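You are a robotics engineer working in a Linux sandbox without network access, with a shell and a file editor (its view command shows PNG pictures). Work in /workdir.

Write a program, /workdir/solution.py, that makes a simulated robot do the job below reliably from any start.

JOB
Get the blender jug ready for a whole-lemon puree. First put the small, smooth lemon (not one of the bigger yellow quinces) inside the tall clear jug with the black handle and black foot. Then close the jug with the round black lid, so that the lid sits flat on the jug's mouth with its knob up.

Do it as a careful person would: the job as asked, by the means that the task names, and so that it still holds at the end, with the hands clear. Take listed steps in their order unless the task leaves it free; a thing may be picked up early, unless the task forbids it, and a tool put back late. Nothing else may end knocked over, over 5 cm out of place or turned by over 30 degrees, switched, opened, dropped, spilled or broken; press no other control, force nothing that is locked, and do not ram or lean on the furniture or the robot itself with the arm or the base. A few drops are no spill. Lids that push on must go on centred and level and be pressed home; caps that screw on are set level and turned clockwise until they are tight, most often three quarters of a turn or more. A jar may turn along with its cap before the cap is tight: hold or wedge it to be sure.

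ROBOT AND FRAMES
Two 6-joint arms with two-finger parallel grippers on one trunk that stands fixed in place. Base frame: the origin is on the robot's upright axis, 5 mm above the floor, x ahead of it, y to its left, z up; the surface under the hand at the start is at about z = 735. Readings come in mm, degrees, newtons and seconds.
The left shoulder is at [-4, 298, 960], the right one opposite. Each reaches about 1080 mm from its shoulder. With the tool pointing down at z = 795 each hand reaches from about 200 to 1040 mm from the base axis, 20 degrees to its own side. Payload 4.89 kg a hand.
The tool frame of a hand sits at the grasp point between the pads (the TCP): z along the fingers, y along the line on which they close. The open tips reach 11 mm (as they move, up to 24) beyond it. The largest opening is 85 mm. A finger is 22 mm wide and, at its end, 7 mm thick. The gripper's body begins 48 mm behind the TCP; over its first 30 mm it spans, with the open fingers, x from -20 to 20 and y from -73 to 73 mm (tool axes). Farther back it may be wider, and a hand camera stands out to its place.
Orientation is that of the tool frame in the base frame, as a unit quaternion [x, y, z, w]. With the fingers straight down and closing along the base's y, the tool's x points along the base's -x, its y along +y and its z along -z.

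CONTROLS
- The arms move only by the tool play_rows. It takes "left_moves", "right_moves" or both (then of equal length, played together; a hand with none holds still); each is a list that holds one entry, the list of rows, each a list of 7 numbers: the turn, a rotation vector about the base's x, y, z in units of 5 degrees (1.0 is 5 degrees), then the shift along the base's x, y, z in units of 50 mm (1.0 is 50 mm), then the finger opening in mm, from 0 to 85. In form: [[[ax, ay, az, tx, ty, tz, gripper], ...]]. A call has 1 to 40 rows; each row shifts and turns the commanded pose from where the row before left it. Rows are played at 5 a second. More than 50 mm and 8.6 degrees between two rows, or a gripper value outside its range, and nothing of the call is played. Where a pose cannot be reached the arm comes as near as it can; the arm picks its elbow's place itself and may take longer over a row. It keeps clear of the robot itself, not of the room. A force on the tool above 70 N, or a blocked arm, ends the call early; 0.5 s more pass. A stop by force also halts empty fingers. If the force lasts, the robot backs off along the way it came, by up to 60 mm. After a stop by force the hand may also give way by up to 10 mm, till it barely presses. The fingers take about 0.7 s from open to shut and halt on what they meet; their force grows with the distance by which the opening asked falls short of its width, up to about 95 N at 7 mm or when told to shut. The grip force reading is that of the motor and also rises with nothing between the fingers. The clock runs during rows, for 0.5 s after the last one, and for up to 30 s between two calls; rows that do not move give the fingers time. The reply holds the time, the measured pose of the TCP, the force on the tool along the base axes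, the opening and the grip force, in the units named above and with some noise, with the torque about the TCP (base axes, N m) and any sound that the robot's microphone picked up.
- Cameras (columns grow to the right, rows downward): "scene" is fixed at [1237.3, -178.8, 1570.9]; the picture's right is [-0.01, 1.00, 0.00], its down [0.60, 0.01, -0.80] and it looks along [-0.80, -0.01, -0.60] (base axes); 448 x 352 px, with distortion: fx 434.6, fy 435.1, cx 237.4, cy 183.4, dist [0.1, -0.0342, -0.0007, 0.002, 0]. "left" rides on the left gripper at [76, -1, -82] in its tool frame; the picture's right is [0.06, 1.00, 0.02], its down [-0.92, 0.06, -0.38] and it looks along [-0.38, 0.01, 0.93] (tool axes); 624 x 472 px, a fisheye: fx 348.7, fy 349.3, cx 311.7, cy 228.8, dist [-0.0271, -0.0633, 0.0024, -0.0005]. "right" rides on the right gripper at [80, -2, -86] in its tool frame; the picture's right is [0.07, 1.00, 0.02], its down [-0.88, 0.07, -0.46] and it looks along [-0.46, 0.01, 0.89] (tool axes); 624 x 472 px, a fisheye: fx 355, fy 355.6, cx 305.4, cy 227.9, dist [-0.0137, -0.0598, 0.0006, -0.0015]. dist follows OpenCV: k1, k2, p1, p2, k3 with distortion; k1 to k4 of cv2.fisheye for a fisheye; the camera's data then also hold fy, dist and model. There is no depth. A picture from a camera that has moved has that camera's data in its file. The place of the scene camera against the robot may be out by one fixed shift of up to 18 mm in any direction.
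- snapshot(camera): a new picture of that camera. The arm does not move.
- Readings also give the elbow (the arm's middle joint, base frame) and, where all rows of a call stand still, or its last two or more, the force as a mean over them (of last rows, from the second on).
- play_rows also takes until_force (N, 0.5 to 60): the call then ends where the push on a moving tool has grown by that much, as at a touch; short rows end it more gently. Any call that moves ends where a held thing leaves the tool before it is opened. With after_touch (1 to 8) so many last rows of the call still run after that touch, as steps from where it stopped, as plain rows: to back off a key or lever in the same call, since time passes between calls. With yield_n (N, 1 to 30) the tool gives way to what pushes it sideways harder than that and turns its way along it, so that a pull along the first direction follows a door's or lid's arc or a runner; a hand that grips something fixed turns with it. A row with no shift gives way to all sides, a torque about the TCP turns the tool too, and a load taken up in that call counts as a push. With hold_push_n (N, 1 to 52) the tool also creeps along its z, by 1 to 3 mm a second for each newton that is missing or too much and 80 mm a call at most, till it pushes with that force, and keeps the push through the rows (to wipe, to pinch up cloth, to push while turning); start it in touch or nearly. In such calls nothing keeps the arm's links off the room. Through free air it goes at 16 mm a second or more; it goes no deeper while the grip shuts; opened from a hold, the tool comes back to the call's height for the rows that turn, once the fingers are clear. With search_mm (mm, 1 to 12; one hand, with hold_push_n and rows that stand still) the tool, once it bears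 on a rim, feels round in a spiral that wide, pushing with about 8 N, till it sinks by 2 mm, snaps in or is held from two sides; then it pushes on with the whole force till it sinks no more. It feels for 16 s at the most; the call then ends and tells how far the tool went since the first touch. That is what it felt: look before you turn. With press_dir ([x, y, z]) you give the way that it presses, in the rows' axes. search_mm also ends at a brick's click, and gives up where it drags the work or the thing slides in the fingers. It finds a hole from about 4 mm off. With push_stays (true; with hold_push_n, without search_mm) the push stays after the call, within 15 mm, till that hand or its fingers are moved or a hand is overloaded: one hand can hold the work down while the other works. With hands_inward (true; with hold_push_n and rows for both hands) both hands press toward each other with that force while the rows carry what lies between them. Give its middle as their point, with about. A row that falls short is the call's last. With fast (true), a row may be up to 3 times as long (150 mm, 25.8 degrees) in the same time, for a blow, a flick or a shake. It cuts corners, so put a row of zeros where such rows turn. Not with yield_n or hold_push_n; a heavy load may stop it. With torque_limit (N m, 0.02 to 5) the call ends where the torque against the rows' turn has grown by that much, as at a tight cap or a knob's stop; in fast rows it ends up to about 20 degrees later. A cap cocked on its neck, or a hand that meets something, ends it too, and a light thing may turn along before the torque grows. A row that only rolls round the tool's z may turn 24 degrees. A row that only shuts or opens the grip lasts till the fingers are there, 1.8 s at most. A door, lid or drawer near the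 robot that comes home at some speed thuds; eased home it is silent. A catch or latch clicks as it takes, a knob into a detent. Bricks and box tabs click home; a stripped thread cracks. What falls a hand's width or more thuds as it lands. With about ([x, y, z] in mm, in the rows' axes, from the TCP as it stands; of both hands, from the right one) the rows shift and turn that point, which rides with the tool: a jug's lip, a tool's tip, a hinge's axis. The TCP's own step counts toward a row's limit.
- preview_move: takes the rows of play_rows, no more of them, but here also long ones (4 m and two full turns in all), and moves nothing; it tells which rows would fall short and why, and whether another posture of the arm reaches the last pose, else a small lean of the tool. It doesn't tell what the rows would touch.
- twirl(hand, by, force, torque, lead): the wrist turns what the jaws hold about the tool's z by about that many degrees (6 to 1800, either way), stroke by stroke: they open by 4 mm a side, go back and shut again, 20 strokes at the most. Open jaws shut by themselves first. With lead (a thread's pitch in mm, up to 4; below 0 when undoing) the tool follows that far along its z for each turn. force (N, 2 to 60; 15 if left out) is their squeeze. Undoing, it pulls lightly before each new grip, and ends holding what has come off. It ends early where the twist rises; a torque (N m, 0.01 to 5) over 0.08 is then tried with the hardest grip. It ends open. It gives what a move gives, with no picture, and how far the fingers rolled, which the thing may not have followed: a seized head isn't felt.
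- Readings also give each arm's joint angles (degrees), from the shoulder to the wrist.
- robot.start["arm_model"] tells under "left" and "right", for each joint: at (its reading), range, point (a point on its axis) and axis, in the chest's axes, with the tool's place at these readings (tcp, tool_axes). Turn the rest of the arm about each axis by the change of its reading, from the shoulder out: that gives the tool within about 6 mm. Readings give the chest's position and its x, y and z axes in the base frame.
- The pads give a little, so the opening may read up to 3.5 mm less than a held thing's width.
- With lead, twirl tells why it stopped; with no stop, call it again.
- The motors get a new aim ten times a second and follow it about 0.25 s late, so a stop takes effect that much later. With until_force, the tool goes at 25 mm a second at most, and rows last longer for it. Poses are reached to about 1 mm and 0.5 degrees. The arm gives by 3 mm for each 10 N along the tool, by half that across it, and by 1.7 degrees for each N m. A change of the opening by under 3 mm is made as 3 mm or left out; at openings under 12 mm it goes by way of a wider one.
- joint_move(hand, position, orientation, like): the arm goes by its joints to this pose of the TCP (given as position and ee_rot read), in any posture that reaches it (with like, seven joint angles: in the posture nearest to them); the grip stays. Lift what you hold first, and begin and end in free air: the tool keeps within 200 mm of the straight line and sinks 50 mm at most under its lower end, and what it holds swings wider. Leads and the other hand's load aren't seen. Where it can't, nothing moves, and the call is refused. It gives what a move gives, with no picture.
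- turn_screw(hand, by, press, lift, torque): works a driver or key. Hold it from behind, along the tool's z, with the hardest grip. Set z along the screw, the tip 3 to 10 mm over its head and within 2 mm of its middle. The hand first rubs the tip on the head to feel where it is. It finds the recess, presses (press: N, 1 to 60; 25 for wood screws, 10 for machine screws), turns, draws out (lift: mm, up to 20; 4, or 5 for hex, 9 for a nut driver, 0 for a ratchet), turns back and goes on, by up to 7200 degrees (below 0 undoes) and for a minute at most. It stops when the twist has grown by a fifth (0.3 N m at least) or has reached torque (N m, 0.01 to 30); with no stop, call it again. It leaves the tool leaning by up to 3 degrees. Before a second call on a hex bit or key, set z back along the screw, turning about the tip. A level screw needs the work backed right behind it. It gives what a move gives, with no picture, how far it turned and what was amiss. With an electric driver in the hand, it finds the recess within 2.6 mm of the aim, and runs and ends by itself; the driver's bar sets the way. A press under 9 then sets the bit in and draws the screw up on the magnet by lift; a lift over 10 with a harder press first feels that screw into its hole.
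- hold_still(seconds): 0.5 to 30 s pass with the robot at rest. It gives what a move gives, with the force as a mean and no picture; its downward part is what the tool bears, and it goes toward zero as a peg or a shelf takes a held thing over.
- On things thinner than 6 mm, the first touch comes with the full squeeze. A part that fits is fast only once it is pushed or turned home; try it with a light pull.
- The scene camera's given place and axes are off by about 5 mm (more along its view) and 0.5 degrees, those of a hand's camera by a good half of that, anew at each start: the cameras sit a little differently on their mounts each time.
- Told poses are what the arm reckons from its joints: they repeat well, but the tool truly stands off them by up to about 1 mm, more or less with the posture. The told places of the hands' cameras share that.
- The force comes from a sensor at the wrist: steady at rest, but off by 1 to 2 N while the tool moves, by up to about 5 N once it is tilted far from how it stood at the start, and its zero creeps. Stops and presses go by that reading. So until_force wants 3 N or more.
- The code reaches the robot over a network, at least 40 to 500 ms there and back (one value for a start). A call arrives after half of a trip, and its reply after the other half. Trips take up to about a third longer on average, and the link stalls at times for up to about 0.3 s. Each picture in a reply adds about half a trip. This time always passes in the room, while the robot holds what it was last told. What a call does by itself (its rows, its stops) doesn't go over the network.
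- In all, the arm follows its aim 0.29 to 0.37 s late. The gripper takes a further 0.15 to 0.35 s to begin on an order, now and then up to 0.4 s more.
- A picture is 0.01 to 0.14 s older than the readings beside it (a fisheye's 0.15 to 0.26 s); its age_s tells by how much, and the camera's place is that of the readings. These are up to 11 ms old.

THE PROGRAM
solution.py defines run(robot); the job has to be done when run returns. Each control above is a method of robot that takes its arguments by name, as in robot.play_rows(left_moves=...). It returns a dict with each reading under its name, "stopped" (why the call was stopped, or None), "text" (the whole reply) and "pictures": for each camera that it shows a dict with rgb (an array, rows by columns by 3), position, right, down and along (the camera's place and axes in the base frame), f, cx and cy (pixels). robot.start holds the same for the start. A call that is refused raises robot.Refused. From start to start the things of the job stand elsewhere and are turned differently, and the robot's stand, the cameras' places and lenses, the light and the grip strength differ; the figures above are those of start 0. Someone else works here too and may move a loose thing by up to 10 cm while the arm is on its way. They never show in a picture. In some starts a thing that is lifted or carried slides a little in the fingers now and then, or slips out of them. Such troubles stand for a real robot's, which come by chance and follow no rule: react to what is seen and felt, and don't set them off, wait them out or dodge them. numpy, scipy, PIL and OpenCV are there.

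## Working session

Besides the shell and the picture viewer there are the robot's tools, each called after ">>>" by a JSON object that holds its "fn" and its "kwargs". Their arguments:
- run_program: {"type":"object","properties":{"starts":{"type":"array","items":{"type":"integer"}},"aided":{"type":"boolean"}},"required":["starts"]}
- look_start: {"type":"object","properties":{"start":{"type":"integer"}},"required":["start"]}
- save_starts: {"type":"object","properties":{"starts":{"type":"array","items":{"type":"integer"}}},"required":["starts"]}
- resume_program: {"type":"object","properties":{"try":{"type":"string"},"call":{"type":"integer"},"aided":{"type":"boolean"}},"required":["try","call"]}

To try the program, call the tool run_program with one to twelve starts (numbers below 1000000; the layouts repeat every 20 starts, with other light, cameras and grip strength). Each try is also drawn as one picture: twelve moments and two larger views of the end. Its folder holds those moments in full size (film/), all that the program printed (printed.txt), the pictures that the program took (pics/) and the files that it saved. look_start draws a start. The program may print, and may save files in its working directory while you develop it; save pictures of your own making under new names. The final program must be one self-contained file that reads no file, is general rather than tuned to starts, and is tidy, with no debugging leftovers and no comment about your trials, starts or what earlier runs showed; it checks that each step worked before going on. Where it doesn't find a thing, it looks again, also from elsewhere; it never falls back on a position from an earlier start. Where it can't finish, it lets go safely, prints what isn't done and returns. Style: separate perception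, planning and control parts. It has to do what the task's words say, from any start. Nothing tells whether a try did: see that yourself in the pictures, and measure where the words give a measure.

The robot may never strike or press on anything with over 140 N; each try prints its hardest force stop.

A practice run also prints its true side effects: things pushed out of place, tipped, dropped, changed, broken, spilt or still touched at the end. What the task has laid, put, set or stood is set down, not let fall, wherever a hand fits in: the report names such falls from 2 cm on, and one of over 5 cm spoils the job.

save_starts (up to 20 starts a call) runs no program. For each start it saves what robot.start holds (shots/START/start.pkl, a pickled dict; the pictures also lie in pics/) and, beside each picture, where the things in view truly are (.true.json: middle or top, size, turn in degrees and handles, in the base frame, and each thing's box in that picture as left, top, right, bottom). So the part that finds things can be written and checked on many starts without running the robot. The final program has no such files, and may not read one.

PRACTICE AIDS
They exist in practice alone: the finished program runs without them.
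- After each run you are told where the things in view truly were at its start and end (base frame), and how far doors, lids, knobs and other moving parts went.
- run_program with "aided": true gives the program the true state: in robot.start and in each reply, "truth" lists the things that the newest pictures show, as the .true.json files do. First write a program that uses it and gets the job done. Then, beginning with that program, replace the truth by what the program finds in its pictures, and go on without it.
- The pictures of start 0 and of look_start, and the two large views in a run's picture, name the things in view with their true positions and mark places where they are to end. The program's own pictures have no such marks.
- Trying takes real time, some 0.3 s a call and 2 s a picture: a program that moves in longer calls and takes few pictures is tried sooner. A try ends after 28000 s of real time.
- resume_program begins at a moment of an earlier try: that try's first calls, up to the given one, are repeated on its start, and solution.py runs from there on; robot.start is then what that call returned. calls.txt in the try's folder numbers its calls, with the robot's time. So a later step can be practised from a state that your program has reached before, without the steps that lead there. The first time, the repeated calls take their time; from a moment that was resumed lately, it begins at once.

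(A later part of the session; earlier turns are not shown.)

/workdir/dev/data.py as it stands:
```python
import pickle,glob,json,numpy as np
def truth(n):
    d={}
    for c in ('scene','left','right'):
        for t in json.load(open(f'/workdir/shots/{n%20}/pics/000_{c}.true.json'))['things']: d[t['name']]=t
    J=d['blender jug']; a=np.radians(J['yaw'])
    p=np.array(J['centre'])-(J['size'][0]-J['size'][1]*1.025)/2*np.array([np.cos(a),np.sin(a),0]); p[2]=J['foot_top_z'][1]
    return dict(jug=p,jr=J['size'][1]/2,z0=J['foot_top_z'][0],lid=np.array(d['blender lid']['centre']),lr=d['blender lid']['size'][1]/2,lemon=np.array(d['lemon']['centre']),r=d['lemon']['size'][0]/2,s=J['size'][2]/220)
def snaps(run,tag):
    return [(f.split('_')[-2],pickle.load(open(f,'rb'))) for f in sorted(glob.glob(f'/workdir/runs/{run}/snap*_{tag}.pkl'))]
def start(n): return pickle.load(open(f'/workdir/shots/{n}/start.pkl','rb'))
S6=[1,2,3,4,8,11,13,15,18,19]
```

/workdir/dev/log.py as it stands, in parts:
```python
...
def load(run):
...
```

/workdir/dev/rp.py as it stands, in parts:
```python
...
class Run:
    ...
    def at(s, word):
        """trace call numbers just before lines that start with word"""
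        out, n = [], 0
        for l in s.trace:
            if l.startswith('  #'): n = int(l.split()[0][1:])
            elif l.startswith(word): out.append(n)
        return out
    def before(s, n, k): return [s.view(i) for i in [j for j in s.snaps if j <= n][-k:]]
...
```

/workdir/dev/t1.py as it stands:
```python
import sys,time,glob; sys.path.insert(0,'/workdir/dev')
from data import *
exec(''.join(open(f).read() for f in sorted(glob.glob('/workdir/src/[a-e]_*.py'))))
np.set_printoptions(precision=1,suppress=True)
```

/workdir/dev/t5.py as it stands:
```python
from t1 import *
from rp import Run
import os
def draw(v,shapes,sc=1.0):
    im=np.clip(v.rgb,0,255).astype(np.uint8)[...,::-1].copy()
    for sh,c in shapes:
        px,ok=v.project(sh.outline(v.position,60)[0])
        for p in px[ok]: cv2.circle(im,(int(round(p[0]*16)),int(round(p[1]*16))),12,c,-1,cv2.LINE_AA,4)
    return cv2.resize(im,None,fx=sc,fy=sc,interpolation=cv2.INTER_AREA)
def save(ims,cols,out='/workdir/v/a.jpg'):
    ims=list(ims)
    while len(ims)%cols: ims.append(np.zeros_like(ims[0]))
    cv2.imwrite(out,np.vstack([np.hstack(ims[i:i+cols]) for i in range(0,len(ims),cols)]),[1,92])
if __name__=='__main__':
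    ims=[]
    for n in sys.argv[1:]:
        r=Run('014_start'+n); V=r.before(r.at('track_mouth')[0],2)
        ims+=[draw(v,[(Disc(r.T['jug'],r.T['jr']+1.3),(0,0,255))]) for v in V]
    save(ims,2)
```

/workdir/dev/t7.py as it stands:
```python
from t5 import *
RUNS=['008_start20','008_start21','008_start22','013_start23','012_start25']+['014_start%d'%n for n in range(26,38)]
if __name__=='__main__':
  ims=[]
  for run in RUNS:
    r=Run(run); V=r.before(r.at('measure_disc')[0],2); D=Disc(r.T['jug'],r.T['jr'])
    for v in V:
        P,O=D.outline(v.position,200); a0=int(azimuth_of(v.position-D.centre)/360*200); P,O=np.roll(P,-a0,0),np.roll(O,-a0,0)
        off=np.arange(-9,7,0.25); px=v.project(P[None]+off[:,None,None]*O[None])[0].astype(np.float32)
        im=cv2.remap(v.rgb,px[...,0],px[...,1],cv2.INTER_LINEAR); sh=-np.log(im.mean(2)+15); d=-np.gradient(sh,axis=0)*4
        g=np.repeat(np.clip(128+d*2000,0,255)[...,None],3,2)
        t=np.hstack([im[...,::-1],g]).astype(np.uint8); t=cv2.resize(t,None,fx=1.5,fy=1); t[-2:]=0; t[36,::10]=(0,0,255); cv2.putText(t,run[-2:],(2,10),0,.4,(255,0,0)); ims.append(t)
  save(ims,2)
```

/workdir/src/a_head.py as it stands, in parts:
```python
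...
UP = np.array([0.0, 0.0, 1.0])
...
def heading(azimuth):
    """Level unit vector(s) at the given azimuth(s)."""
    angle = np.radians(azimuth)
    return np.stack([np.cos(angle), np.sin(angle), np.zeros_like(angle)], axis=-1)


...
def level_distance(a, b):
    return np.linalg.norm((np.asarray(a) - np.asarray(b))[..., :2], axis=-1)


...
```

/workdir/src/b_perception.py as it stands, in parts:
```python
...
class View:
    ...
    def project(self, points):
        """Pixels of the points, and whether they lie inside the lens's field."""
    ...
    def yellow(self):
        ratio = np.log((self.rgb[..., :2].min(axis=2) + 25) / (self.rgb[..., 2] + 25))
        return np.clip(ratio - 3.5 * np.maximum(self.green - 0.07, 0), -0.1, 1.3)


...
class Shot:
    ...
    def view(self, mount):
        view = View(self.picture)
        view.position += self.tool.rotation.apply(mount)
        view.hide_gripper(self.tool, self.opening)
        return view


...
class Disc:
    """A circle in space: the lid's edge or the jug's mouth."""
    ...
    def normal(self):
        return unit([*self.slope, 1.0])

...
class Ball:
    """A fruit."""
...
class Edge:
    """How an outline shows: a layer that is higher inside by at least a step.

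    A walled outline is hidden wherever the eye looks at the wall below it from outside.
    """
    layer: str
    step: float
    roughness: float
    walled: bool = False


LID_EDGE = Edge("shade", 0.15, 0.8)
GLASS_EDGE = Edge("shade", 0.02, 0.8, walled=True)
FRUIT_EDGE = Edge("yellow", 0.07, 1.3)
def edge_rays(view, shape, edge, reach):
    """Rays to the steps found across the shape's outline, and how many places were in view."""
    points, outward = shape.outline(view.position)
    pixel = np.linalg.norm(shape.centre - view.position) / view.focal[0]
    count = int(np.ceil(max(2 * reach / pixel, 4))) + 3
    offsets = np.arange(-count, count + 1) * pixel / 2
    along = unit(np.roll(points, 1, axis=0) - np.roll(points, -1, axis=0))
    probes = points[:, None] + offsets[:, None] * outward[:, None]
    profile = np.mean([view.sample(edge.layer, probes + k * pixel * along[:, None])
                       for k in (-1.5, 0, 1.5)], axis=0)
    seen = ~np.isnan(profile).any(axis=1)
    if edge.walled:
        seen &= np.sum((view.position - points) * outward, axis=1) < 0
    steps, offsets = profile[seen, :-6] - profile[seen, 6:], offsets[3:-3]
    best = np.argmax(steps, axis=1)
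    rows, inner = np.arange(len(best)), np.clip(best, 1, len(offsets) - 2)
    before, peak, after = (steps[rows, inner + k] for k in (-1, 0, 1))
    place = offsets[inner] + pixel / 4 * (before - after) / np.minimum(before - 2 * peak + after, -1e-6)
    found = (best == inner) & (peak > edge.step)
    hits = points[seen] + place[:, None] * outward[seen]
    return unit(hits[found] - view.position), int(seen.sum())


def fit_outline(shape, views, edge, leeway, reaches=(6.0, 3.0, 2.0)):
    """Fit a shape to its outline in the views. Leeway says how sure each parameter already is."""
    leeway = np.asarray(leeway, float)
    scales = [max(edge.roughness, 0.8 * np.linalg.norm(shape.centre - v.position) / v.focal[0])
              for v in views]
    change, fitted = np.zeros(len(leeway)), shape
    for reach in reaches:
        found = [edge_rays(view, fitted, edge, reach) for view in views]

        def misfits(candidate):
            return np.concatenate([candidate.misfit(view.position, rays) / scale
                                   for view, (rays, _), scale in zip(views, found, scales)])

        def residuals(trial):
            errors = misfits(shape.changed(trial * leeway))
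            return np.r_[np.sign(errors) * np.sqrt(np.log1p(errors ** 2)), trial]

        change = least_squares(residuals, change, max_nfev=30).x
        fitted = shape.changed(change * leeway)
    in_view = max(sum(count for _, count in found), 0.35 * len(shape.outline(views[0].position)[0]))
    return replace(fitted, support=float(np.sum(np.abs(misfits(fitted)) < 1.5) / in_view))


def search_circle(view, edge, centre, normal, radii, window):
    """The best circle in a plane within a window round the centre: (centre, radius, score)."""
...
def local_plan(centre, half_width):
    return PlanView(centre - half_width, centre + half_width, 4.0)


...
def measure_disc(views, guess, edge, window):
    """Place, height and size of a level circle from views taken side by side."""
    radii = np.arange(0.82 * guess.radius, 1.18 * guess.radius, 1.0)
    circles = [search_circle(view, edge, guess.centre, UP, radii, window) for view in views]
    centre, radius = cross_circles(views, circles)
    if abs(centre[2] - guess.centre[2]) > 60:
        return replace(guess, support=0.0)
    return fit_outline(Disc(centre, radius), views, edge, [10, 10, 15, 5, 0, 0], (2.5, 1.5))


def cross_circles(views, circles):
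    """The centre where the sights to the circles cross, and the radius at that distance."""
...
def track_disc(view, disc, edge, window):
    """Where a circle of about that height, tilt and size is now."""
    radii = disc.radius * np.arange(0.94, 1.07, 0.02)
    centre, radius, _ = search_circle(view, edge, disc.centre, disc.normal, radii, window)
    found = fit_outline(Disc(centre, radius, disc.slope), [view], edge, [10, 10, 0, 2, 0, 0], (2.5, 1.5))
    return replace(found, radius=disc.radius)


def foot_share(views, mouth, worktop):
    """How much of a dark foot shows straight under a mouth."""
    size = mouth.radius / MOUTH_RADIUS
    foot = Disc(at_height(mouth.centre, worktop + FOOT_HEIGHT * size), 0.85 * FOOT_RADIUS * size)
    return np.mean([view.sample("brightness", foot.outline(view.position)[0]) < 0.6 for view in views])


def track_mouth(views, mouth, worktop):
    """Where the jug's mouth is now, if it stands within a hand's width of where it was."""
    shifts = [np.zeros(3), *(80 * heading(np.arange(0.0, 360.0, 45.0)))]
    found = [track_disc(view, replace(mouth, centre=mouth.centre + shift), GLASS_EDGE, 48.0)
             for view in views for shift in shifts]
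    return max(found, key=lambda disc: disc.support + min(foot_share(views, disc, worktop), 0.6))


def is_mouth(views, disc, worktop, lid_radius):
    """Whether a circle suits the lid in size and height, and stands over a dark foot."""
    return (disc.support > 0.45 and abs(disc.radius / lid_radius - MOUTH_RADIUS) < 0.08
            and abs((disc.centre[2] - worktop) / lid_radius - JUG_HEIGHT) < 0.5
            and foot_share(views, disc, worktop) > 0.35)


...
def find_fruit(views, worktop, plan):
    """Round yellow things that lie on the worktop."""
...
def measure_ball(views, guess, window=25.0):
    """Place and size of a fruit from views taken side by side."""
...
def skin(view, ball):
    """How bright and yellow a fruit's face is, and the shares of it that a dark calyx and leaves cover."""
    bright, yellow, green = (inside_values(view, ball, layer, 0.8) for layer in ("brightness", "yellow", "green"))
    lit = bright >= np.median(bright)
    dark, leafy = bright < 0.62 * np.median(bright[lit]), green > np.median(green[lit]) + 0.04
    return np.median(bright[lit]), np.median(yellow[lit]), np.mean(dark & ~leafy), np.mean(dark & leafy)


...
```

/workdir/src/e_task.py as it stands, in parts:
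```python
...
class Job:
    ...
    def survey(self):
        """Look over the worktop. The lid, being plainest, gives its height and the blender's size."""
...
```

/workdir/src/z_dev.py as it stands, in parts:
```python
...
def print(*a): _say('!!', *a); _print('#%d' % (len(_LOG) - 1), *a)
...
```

View /workdir/v/a.jpg

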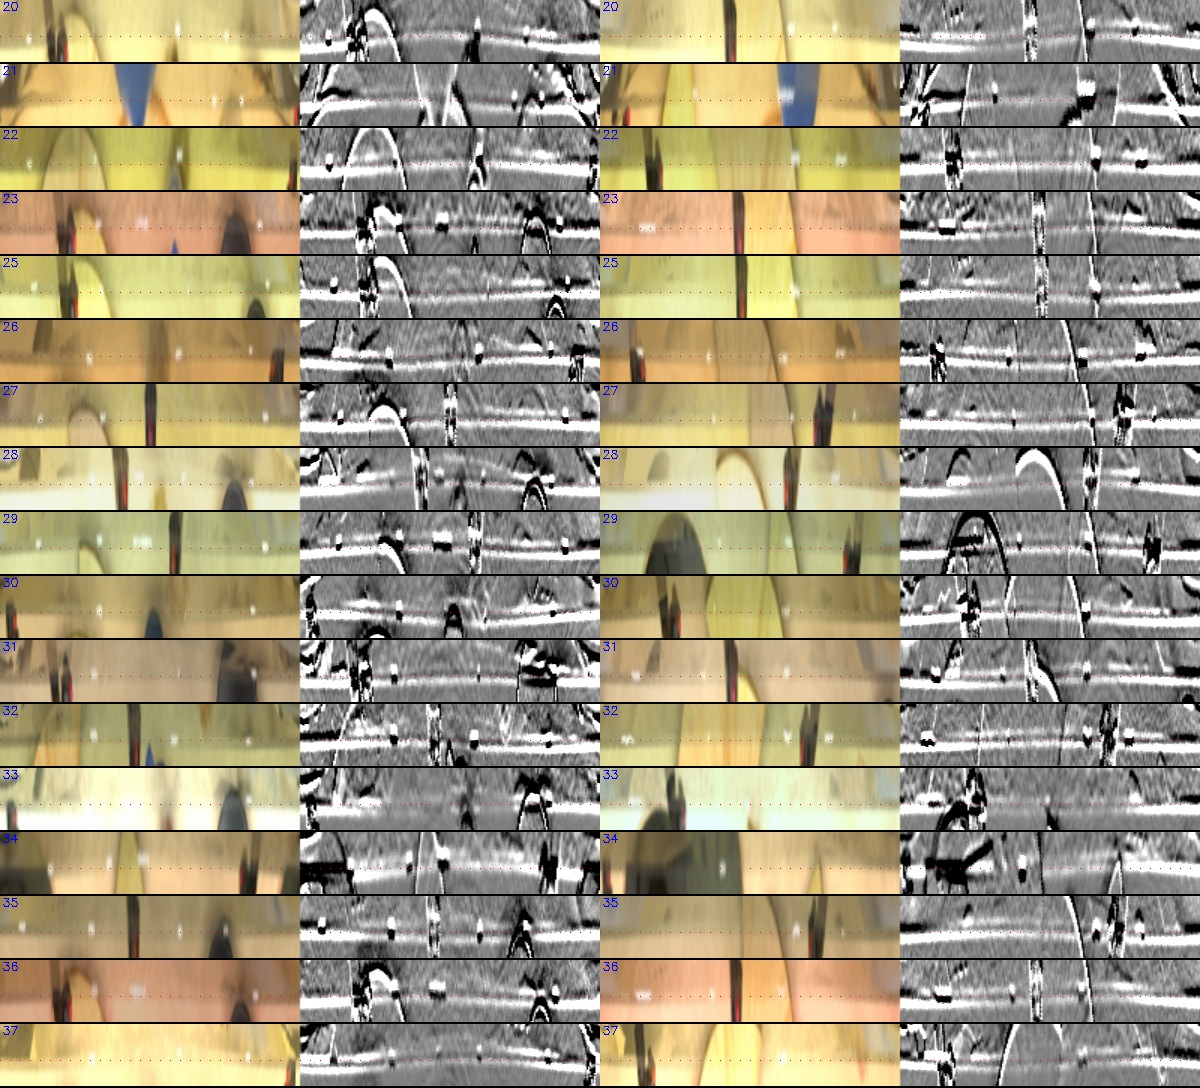

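```bash
cd /workdir && sed -n 245,262p src/b_perception.py && python3 - <<'E'
import re
p='/workdir/src/b_perception.py'; s=open(p).read()
s=s.replace('''    """How an outline shows: a layer that is higher inside by at least a step.

    A walled outline is hidden wherever the eye looks at the wall below it from outside.
    """
    layer: str
    step: float
    roughness: float
    walled: bool = False
''','''    """How an outline shows: a layer that is higher inside by at least a step.

    A glass rim shows as several steps of either sign, of which the outermost counts,
    and is lost wherever the eye looks at the wall below it from outside.
    """
    layer: str
    step: float
    roughness: float
    glass: bool = False
''').replace('walled=True','glass=True')
s=s.replace('''    if edge.walled:
        seen &= np.sum((view.position - points) * outward, axis=1) < 0
    steps, offsets = profile[seen, :-6] - profile[seen, 6:], offsets[3:-3]
    best = np.argmax(steps, axis=1)
''','''    if edge.glass:
        seen &= np.sum((view.position - points) * outward, axis=1) < 0
    steps, offsets = profile[seen, :-6] - profile[seen, 6:], offsets[3:-3]
    best = np.argmax(steps, axis=1)
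    if edge.glass:
        steps = np.abs(steps)
        clear = steps > np.maximum(edge.step, REL * steps.max(axis=1, keepdims=True))
        peaks = clear & (steps == ndimage.maximum_filter1d(steps, 5, mode="constant", cval=np.inf))
        best = np.argmax(peaks * np.arange(len(offsets)), axis=1)
''')
open(p,'w').write(s)
E
cat > dev/t8.py <<'E'
import t1
from t7 import *
from t2 import calib,svc
DS=[]
for run in RUNS:
    r=Run(run); V=r.before(r.at('measure_disc')[0],2); DS.append((run[-2:],V,r.T))
rng=np.random.default_rng(0)
def ev(f,show=False):
    E=[]
    rng=np.random.default_rng(0)
    for n,V,T in DS:
      for k in range(2):
        g=Disc(T['jug']+rng.normal(size=3)*[3,3,7],T['jr']+1.3+rng.normal()); m=f(V,g); e=m.centre-T['jug']; E.append([*e,m.radius-T['jr'],m.support])
        if show and k==0: print(n,e,'%.1f %.2f'%(m.radius-T['jr'],m.support))
    E=np.array(E); print('max xy %.1f z %.1f..%.1f zsd %.2f r %.1f..%.1f sup min %.2f med %.2f'%(np.linalg.norm(E[:,:2],axis=1).max(),E[:,2].min(),E[:,2].max(),E[:,2].std(),E[:,3].min(),E[:,3].max(),E[:,4].min(),np.median(E[:,4])))
def f(V,g,reaches,step):
    edge=Edge('shade',step,0.8,True)
    radii = np.arange(0.9 * g.radius, 1.1 * g.radius, 1.0)
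    circles = [search_circle(view, edge, g.centre, UP, radii, 25) for view in V]
    centre, radius = cross_circles(V, circles)
    return fit_outline(Disc(centre, radius), V, edge, [10, 10, 15, 5, 0, 0], reaches)
if __name__=='__main__':
  for rel in (0.2,0.35):
    for step in (0.012,0.02):
      for reaches in ((6,4,3),(8,6,4,4)):
        t1.REL=rel; print(rel,step,reaches,end=' '); ev(lambda V,g:f(V,g,reaches,step))
  ev(lambda V,g:f(V,g,(8,6,4,4),0.02),True)
E
python3 dev/t8.py
```

```text
def search_circle(view, edge, centre, normal, radii, window):
    """The best circle in a plane within a window round the centre: (centre, radius, score)."""
    cell = max(1.0, np.linalg.norm(centre - view.position) / view.focal[0])
    half = int((window + max(radii)) / cell) + 3
    steps = np.arange(-half, half + 1) * cell
    grid = np.stack(np.meshgrid(steps, steps, indexing="ij"), axis=-1)
    points = centre + grid @ plane_axes(normal)
    image = ndimage.gaussian_filter(view.sample(edge.layer, points), 1.0, truncate=2.0)
    slopes = np.nan_to_num(np.array(np.gradient(image)))
    slopes /= np.linalg.norm(slopes, axis=0) + edge.step / 2
    distance = np.linalg.norm(grid, axis=-1)
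    best = (centre, radii[0], -1.0)
    for radius in radii:
        crop = slice(half - int(radius / cell) - 2, half + int(radius / cell) + 3)
        ring = np.maximum(1 - np.abs(distance[crop, crop] - radius) / cell, 0)
        kernel = -unit(grid[crop, crop]) * (ring / ring.sum())[..., None]
        score = sum(cv2.filter2D(slopes[k], -1, kernel[..., k], borderType=cv2.BORDER_CONSTANT)
0.2 0.012 (6, 4, 3) max xy 1.6 z -3.9..1.0 zsd 1.09 r 1.0..2.3 sup min 0.79 med 0.90
0.2 0.012 (8, 6, 4, 4) max xy 1.6 z -3.9..1.0 zsd 1.11 r 1.0..2.3 sup min 0.77 med 0.85
0.2 0.02 (6, 4, 3) max xy 1.6 z -4.0..1.0 zsd 1.09 r 1.0..2.3 sup min 0.76 med 0.91
0.2 0.02 (8, 6, 4, 4) max xy 1.6 z -4.0..1.0 zsd 1.11 r 1.0..2.3 sup min 0.74 med 0.86
0.35 0.012 (6, 4, 3) max xy 1.6 z -4.0..1.0 zsd 1.10 r 1.0..2.3 sup min 0.75 med 0.91
0.35 0.012 (8, 6, 4, 4) max xy 1.6 z -4.0..1.0 zsd 1.11 r 1.0..2.3 sup min 0.72 med 0.85
0.35 0.02 (6, 4, 3) max xy 1.6 z -4.0..1.0 zsd 1.11 r 1.0..2.3 sup min 0.75 med 0.91
0.35 0.02 (8, 6, 4, 4) max xy 1.6 z -4.0..1.0 zsd 1.12 r 1.0..2.3 sup min 0.72 med 0.86
20 [-1.6  0.1  0.3] 1.6 0.88
21 [-0.3  0.8 -0.4] 1.6 0.79
22 [ 0.2 -0.5 -4. ] 2.3 0.90
23 [-0.7  0.1  0.1] 1.0 0.80
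25 [ 0.7 -0.3 -0.5] 1.4 0.89
26 [ 0.2 -0.7  0.4] 1.6 0.88
27 [-0.2 -0.4 -0.2] 1.3 0.91
28 [-0.9  0.  -0.6] 1.1 0.83
29 [-0.2  0.7 -0.5] 1.3 0.86
30 [0.5 0.8 0.8] 1.4 0.85
31 [-0.7 -0.2  0.9] 1.2 0.90
32 [-0.3  0.6  0.2] 1.4 0.90
33 [ 0.1 -0.3  0.7] 1.3 0.73
34 [-1.2 -0.4 -1.3] 1.1 0.72
35 [ 0.7  0.4 -0.7] 1.5 0.85
36 [-0.8  0.5  1. ] 1.0 0.87
37 [-0.7 -0.7 -0.6] 1.6 0.83
max xy 1.6 z -4.0..1.0 zsd 1.12 r 1.0..2.3 sup min 0.72 med 0.86
```

```bash
cd /workdir && python3 - <<'E'
p='/workdir/src/b_perception.py'; s=open(p).read()
s=s.replace('REL * steps','0.25 * steps').replace('Edge("shade", 0.02, 0.8, glass=True)','Edge("shade", 0.016, 0.8, glass=True)')
s=s.replace('[10, 10, 15, 5, 0, 0], (2.5, 1.5))','[10, 10, 15, 5, 0, 0])').replace('[10, 10, 0, 2, 0, 0], (2.5, 1.5))','[10, 10, 0, 2, 0, 0])').replace('reaches=(6.0, 3.0, 2.0)','reaches=(6.0, 4.0, 3.0)')
open(p,'w').write(s)
E
cat > dev/t9.py <<'E'
from t8 import *
ev(lambda V,g: measure_disc(V,g,GLASS_EDGE,25.0))
rng=np.random.default_rng(1)
for n,V,T in DS:
    g=Disc(T['jug']+[*rng.normal(size=2)*30,rng.normal()*7],T['jr']+1.3); t=time.time(); m=track_mouth(V,g,T['z0']); t=time.time()-t
    F=[track_disc(v,replace(g,centre=T['jug']+d*heading(a)),GLASS_EDGE,48.) for v in V for a in range(0,360,45) for d in (75.,130.)]
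    b=max(F,key=lambda d:d.support+min(foot_share(V,d,T['z0']),.6)); b2=measure_disc(V,b,GLASS_EDGE,25.)
    print(n,m.centre-T['jug'],'s%.2f f%.2f t%.1f'%(m.support,foot_share(V,m,T['z0']),t),'false max s%.2f; best s%.2f f%.2f d%.0f -> s%.2f f%.2f'%(max(d.support for d in F),b.support,foot_share(V,b,T['z0']),level_distance(b.centre,T['jug']),b2.support,foot_share(V,b2,T['z0'])))
E
python3 dev/t9.py
```

```text
max xy 1.6 z -3.9..1.0 zsd 1.12 r -0.3..2.3 sup min 0.57 med 0.90
20 [-1.6  0.5  2.3] s0.96 f1.00 t1.4 false max s0.42; best s0.26 f0.42 d29 -> s0.93 f1.00
21 [-2.   0.7  3.1] s0.87 f0.83 t1.4 false max s0.55; best s0.37 f0.40 d33 -> s0.33 f0.61
22 [-0.1  1.   2.6] s0.97 f1.00 t1.4 false max s0.53; best s0.31 f0.55 d30 -> s0.94 f1.00
23 [-1.1  1.2  3.8] s0.92 f1.00 t1.4 false max s0.52; best s0.42 f0.30 d26 -> s0.85 f1.00
25 [ 0.9 -1.  -3.4] s0.95 f1.00 t1.5 false max s0.61; best s0.61 f0.23 d173 -> s0.49 f0.16
26 [ 0.3 -1.2 -2. ] s0.92 f1.00 t1.5 false max s0.60; best s0.35 f0.62 d29 -> s0.90 f1.00
27 [-0.2 -0.4  0.1] s0.96 f1.00 t1.3 false max s0.65; best s0.49 f0.72 d161 -> s0.00 f0.72
28 [-2.   1.7  7. ] s0.92 f0.98 t1.3 false max s0.56; best s0.56 f0.44 d125 -> s0.00 f0.44
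29 [-0.2  0.8 -1.2] s0.94 f1.00 t1.3 false max s0.67; best s0.55 f0.80 d158 -> s0.32 f0.76
30 [0.6 0.6 1.5] s0.92 f1.00 t1.3 false max s0.60; best s0.32 f0.48 d28 -> s0.92 f1.00
31 [ 0.5 -0.2 -2.6] s0.94 f1.00 t1.3 false max s0.51; best s0.51 f0.61 d131 -> s0.00 f0.61
32 [-0.6  1.5  4.6] s0.96 f1.00 t1.3 false max s0.68; best s0.44 f0.41 d28 -> s0.53 f1.00
33 [-0.1 -0.2  1.2] s0.88 f1.00 t1.2 false max s0.51; best s0.46 f1.00 d157 -> s0.00 f1.00
34 [-0.5 -0.7 -4.8] s0.81 f1.00 t1.2 false max s0.61; best s0.45 f0.72 d52 -> s0.36 f0.72
35 [ 0.6  0.5 -0.7] s0.95 f1.00 t1.3 false max s0.55; best s0.38 f0.60 d164 -> s0.38 f0.56
36 [-0.5 -0.6 -3.5] s0.94 f1.00 t1.4 false max s0.49; best s0.45 f0.40 d122 -> s0.00 f0.40
37 [-1.4 -0.8  2.2] s0.93 f1.00 t1.3 false max s0.56; best s0.33 f0.31 d50 -> s0.25 f0.29
```

```bash
cd /workdir && python3 - <<'E'
p='/workdir/src/b_perception.py'; s=open(p).read()
s=s.replace('''    if abs(centre[2] - guess.centre[2]) > 60:
        return replace(guess, support=0.0)
    return fit_outline(Disc(centre, radius), views, edge, [10, 10, 15, 5, 0, 0])
''','''    starts = [guess, Disc(centre, radius)] if abs(centre[2] - guess.centre[2]) < 60 else [guess]
    return max((fit_outline(start, views, edge, [10, 10, 15, 5, 0, 0]) for start in starts),
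               key=lambda disc: disc.support)
''')
s=s.replace('radii = disc.radius * np.arange(0.94, 1.07, 0.02)','radii = disc.radius * np.arange(0.92, 1.09, 0.02)').replace('reaches=(6.0, 4.0, 3.0)','reaches=(6.0, 5.0, 4.0, 3.0)')
s=s.replace('return (disc.support > 0.45 and abs(disc.radius / lid_radius','return (disc.support > 0.55 and abs(disc.radius / lid_radius')
open(p,'w').write(s)
E
python3 dev/t9.py | cut -c1-120
cat > dev/t10.py <<'E'
from t5 import *
def things(r):
    d=[]
    for _,_,x in r.L:
        for t in x.get('truth') or []:
            if isinstance(t,dict) and 'centre' in t: d.append(t)
    return d
def nameof(d,p):
    t=min(d,key=lambda t:np.linalg.norm(np.array(t['centre'])-p)); return t['name'] if np.linalg.norm(np.array(t['centre'])-p)<45 else '?'
def fruitsets():
    for run in sorted(x.split('/')[-1] for x in glob.glob('/workdir/runs/01[45]_*')):
        r=Run(run); d=things(r); G=[np.array(l.split()[1:],float) for l in r.trace if l.startswith('GUESS')]
        for n,g in zip(r.at('GUESS'),G): yield r,d,r.before(n,3),Ball(g[:3],g[3])
if __name__=='__main__':
    rows=[]
    for r,d,V,g in fruitsets():
        R=r.T['jr']+1.3; z0=r.z0-4
        for b in find_fruit(V,z0,local_plan(g.centre,170.)):
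            if level_distance(b.centre,g.centre)>130: continue
            m=measure_ball(V,b); sk=np.array([skin(v,m) for v in V])
            crops=[]
            for v in V:
                c=v.project(m.centre)[0]; crops.append(cv2.getRectSubPix(np.clip(v.rgb,0,255).astype(np.uint8),(90,90),(float(c[0]),float(c[1])))[...,::-1])
            rows.append(dict(run=r.n,name=nameof(d,m.centre),off=level_distance(b.centre,g.centre),r=m.radius/R,gap=m.centre[2]-m.radius-z0,sup=m.support,sk=sk,err=m.centre-r.T['lemon'],crops=crops,pos=m.centre))
    pickle.dump(rows,open('/tmp/rows.pkl','wb'))
E
python3 dev/t10.py; python3 - <<'E'
import pickle,numpy as np
np.set_printoptions(precision=2,suppress=True,linewidth=200)
R=pickle.load(open('/tmp/rows.pkl','rb'))
for n in sorted({r['name'] for r in R}):
    X=np.array([[r['r'],r['gap'],r['sup'],*np.median(r['sk'],0)] for r in R if r['name']==n and r['sup']>0.35])
    if len(X): print(n[:14].ljust(14),len(X),' '.join('%s %.2f..%.2f'%(k,a,b) for k,a,b in zip('r gap sup br yel cal lv'.split(),X.min(0),X.max(0))))
for r in R:
    if r['name']=='lemon': print(r['run'],'off %.0f r %.3f gap %.0f s %.2f'%(r['off'],r['r'],r['gap'],r['sup']),np.median(r['sk'],0),r['err'])
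E
```

```text
max xy 1.6 z -3.9..1.0 zsd 1.10 r 1.0..2.3 sup min 0.78 med 0.90
20 [-1.6  0.5  2.3] s0.96 f1.00 t1.7 false max s0.42; best s0.38 f0.39 d44 -> s0.33 f0.62
21 [-2.   0.7  3.1] s0.87 f0.83 t1.6 false max s0.57; best s0.44 f0.43 d30 -> s0.28 f0.55
22 [-0.1  1.   2.6] s0.97 f1.00 t1.8 false max s0.53; best s0.34 f0.61 d29 -> s0.94 f1.00
23 [-1.1  1.2  3.8] s0.92 f1.00 t1.8 false max s0.56; best s0.43 f0.35 d133 -> s0.46 f0.35
25 [ 0.9 -1.  -3.4] s0.95 f1.00 t1.9 false max s0.58; best s0.29 f0.57 d147 -> s0.30 f0.59
26 [ 0.3 -1.2 -2. ] s0.92 f1.00 t1.9 false max s0.60; best s0.32 f0.65 d27 -> s0.90 f1.00
27 [-0.2 -0.4  0.1] s0.96 f1.00 t1.8 false max s0.64; best s0.56 f0.72 d163 -> s0.42 f0.70
28 [-2.   1.7  7. ] s0.92 f0.98 t1.6 false max s0.48; best s0.46 f0.44 d122 -> s0.27 f0.38
29 [-0.2  0.8 -1.2] s0.94 f1.00 t1.8 false max s0.66; best s0.42 f0.80 d158 -> s0.39 f0.51
30 [0.6 0.6 1.5] s0.92 f1.00 t1.6 false max s0.56; best s0.38 f0.41 d52 -> s0.30 f0.42
31 [ 0.5 -0.2 -2.6] s0.95 f1.00 t1.6 false max s0.49; best s0.49 f0.56 d100 -> s0.34 f0.61
32 [-0.6  1.5  4.6] s0.96 f1.00 t1.5 false max s0.60; best s0.41 f0.39 d33 -> s0.93 f1.00
33 [-0.1 -0.2  1.2] s0.88 f1.00 t1.5 false max s0.51; best s0.49 f0.95 d167 -> s0.32 f0.76
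34 [-0.5 -0.7 -4.8] s0.81 f1.00 t1.6 false max s0.60; best s0.47 f0.80 d61 -> s0.40 f0.77
35 [ 0.6  0.5 -0.7] s0.95 f1.00 t1.8 false max s0.56; best s0.56 f0.31 d64 -> s0.37 f0.27
36 [-0.5 -0.6 -3.5] s0.94 f1.00 t1.8 false max s0.51; best s0.51 f0.39 d122 -> s0.36 f0.36
37 [-1.4 -0.8  2.2] s0.93 f1.00 t1.5 false max s0.58; best s0.28 f0.39 d33 -> s0.60 f0.47
?              1 r 0.32..0.32 gap -11.00..-11.00 sup 0.50..0.50 br 0.97..0.97 yel 0.44..0.44 cal 0.00..0.00 lv 0.00..0.00
evening primro 1 r 0.27..0.27 gap 48.68..48.68 sup 0.70..0.70 br 0.91..0.91 yel 1.30..1.30 cal 0.08..0.08 lv 0.22..0.22
leafy quince   21 r 0.48..0.50 gap -1.51..8.52 sup 0.80..0.93 br 0.83..1.11 yel 0.66..1.30 cal 0.05..0.11 lv 0.03..0.21
lemon          19 r 0.42..0.44 gap 1.09..9.29 sup 0.70..0.85 br 0.94..1.17 yel 0.50..1.06 cal 0.00..0.09 lv 0.00..0.11
lid            4 r 0.40..0.43 gap 56.30..68.88 sup 0.68..0.81 br 0.84..0.99 yel 0.39..0.93 cal 0.00..0.00 lv 0.00..0.00
marigold sprig 1 r 0.20..0.20 gap 24.03..24.03 sup 0.53..0.53 br 0.50..0.50 yel 0.89..0.89 cal 0.05..0.05 lv 0.16..0.16
plastic stoppe 1 r 0.23..0.23 gap 10.40..10.40 sup 0.37..0.37 br 0.85..0.85 yel 0.44..0.44 cal 0.00..0.00 lv 0.00..0.00
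quince         59 r 0.48..0.58 gap -5.30..5.12 sup 0.79..1.00 br 0.88..1.18 yel 0.40..1.30 cal 0.00..0.07 lv 0.00..0.00
26 off 1 r 0.425 gap 4 s 0.80 [1.01 0.97 0.02 0.02] [ 1.29 -0.9  -0.91]
26 off 81 r 0.430 gap 1 s 0.70 [1.   1.06 0.02 0.07] [ 1.33 -0.36 -3.24]
27 off 2 r 0.422 gap 3 s 0.77 [0.99 0.97 0.   0.03] [-1.42  1.72 -1.32]
27 off 76 r 0.422 gap 6 s 0.74 [1.   0.99 0.04 0.08] [-0.57  0.79  1.68]
29 off 7 r 0.420 gap 5 s 0.83 [1.12 1.02 0.03 0.01] [-1.34 -0.02  0.09]
29 off 76 r 0.421 gap 5 s 0.74 [1.17 0.99 0.07 0.01] [-0.89 -0.35  0.29]
30 off 7 r 0.424 gap 5 s 0.84 [1.04 0.77 0.01 0.03] [-1.85 -0.92  0.32]
30 off 76 r 0.427 gap 5 s 0.84 [1.02 0.79 0.02 0.08] [-1.03 -1.3   0.63]
31 off 3 r 0.422 gap 9 s 0.78 [0.99 0.82 0.01 0.02] [-5.93 -2.41  4.67]
31 off 75 r 0.427 gap 9 s 0.81 [1.   0.9  0.08 0.05] [-4.88 -2.78  5.  ]
32 off 4 r 0.427 gap 2 s 0.81 [1.11 0.83 0.02 0.02] [-2.55  0.18 -1.4 ]
32 off 73 r 0.429 gap 3 s 0.76 [1.1  0.84 0.09 0.02] [-2.45 -0.46 -1.11]
33 off 5 r 0.432 gap 3 s 0.82 [1.   0.5  0.01 0.02] [-2.83 -2.87 -1.23]
33 off 74 r 0.435 gap 3 s 0.81 [0.94 0.51 0.07 0.03] [-2.15 -3.49 -0.63]
35 off 3 r 0.424 gap 5 s 0.75 [1.11 0.8  0.   0.04] [-1.32 -0.95 -0.18]
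35 off 79 r 0.427 gap 4 s 0.73 [1.08 0.8  0.02 0.11] [-0.49 -1.74 -0.08]
36 off 1 r 0.423 gap 5 s 0.83 [0.96 0.82 0.01 0.02] [-1.21  0.48  1.14]
36 off 118 r 0.425 gap 3 s 0.76 [0.97 0.82 0.03 0.07] [-0.85  0.77 -0.38]
37 off 3 r 0.432 gap 2 s 0.85 [1.   0.58 0.03 0.  ] [-2.29 -1.01 -0.88]
```

```bash
cd /workdir; for r in runs/014_*; do echo $r $(grep -E "^likely" $r/trace.txt | sed 's/\.[0-9] / /g' | cut -c14-260); done; python3 - <<'E'
import pickle,numpy as np
np.set_printoptions(precision=2,suppress=True,linewidth=200)
R=pickle.load(open('/tmp/rows.pkl','rb'))
for r in R:
    if r['run']==28: print(r['name'],'off %.0f r %.3f gap %.0f s %.2f'%(r['off'],r['r'],r['gap'],r['sup']),np.median(r['sk'],0),r['err'])
E
cat > /tmp/x.py <<'E'
import sys; sys.path.insert(0,'/workdir/dev')
from t10 import *
r=Run('014_start28'); S=[v for v in r.survey() if v.hand=='right']; V=r.before(r.at('GUESS')[0],3)
ims=[]
for v in S+V:
    c=v.project(r.T['lemon'])[0]; f=lambda im: cv2.resize(cv2.getRectSubPix(np.clip(im,0,255).astype(np.uint8),(130,130),(float(c[0]),float(c[1]))),None,fx=1.6,fy=1.6,interpolation=cv2.INTER_CUBIC)
    ims.append(np.vstack([f(v.rgb[...,::-1]*(0.5+0.5*v.usable[...,None])),f(np.repeat(v.yellow[...,None],3,2)*180)]))
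save(ims,6)
E
rm -f v/a.jpg; python3 /tmp/x.py
```

```text
runs/014_start26 [<[ 686 -426 812.7] r33 s0.60 err mon [ 2 -1 7.7]>, <[899 823 802.7] r35 s0.72>, <[ 739 -487 803.1] r35 s0.54 err mon [ 55 -62 -1.9]>, <[840 731 812.3] r37 s0.58>]
runs/014_start27 [<[ 680. -397. 707.9] r31 s0.64 err mon [0. 2. 0.9]>, <[826 773 716.1] r34 s0.72>, <[ 729 -454 701.9] r33 s0.64 err mon [ 49 -55 -5.1]>, <[777 689 719.9] r36 s0.82>]
runs/014_start28 [<[ 793 -258 737.9] r31 s0.65 err mon [-1 -0 -1.1]>, <[821. 899 738.4] r33 s0.83>, <[ 845 -306 740. ] r32 s0.67 err mon [ 50 -48 1. ]>, <[782 814 741.1] r35 s0.72>]
runs/014_start29 [<[ 754 -431 825. ] r33 s0.71 err mon [-0 -6 -3. ]>, <[857 830 829.3] r34 s0.64>, <[ 807 -480 835.4] r33 s0.59 err mon [ 52 -55 7.4]>, <[804 731 841.2] r36 s0.67>]
runs/014_start30 [<[ 747 -437 745.6] r29 s0.62 err mon [ 2 -6 -3.4]>, <[908 718 747.9] r32 s0.74>, <[ 793 -488 746.8] r31 s0.61 err mon [ 48 -57 -2.2]>, <[ 578 -389 732.2] r26 s0.41>]
runs/014_start31 [<[ 686 -442 714.3] r31 s0.73 err mon [-4 -4 6.3]>, <[896 726. 713.4] r32 s0.87>, <[ 732 -500. 714.5] r32 s0.67 err mon [ 41 -62. 6.5]>, <[843 645 715. ] r35 s0.79>]
runs/014_start32 [<[ 700 -417 701.4] r31 s0.74 err mon [ 1 1 -1.6]>, <[893 733 705.8] r31 s0.85>, <[ 745 -473 703.6] r31 s0.67 err mon [ 46 -54 0.6]>, <[839 650 712.5] r34 s0.75>]
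runs/014_start33 [<[798 876 760.5] r31 s0.72>, <[ 797 -272. 756.8] r29 s0.62 err mon [ 1 -5. -3.2]>, <[ 851 -316 757.7] r31 s0.65 err mon [ 55 -49 -2.3]>, <[759 785 766.1] r34 s0.66>]
runs/014_start34
runs/014_start35 [<[ 762 -459 733.3] r33 s0.65 err mon [0 1 5.3]>, <[948 789 727.2] r35 s0.75>, <[1108 711 734.6] r35 s0.50>, <[ 814 -521 730.4] r35 s0.66 err mon [ 52 -60 2.4]>]
runs/014_start36 [<[ 781 -416. 858.6] r33 s0.65 err mon [-0 1. 6.6]>, <[907 832 855.2] r35 s0.64>, <[849 729 873.5] r36 s0.64>, <[ 744 -528 859.8] r39 s0.80 err mon [ -37 -111 7.8]>]
runs/014_start37 [<[ 741 -407 804.7] r31 s0.65 err mon [0 0 5.7]>, <[1072 679 796.6] r27 s0.68>, <[893. 760 795. ] r33 s0.56>, <[845 924 798.6] r28 s0.37>]
quince off 108 r 0.577 gap -2 s 0.88 [1.   0.54 0.01 0.  ] [ -35.17 -103.11    4.25]
leafy quince off 73 r 0.502 gap -1 s 0.80 [1.   0.91 0.05 0.16] [ 52.88 -49.33   0.15]
quince off 92 r 0.541 gap -1 s 1.00 [0.98 0.81 0.04 0.  ] [ -12.28 1073.87    2.81]
quince off 1 r 0.501 gap 0 s 0.96 [0.98 0.8  0.04 0.  ] [  25.9  1158.57    1.27]
quince off 102 r 0.576 gap -2 s 0.87 [1.   0.63 0.   0.  ] [ -35.4  -102.82    3.51]
leafy quince off 2 r 0.500 gap -1 s 0.81 [1.   0.66 0.07 0.1 ] [ 52.59 -49.36   0.25]
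quince off 1 r 0.540 gap -0 s 1.00 [0.97 0.72 0.04 0.  ] [ -12.38 1073.41    3.24]
quince off 94 r 0.501 gap 1 s 0.93 [0.98 0.72 0.03 0.  ] [  25.7  1158.07    1.99]
```

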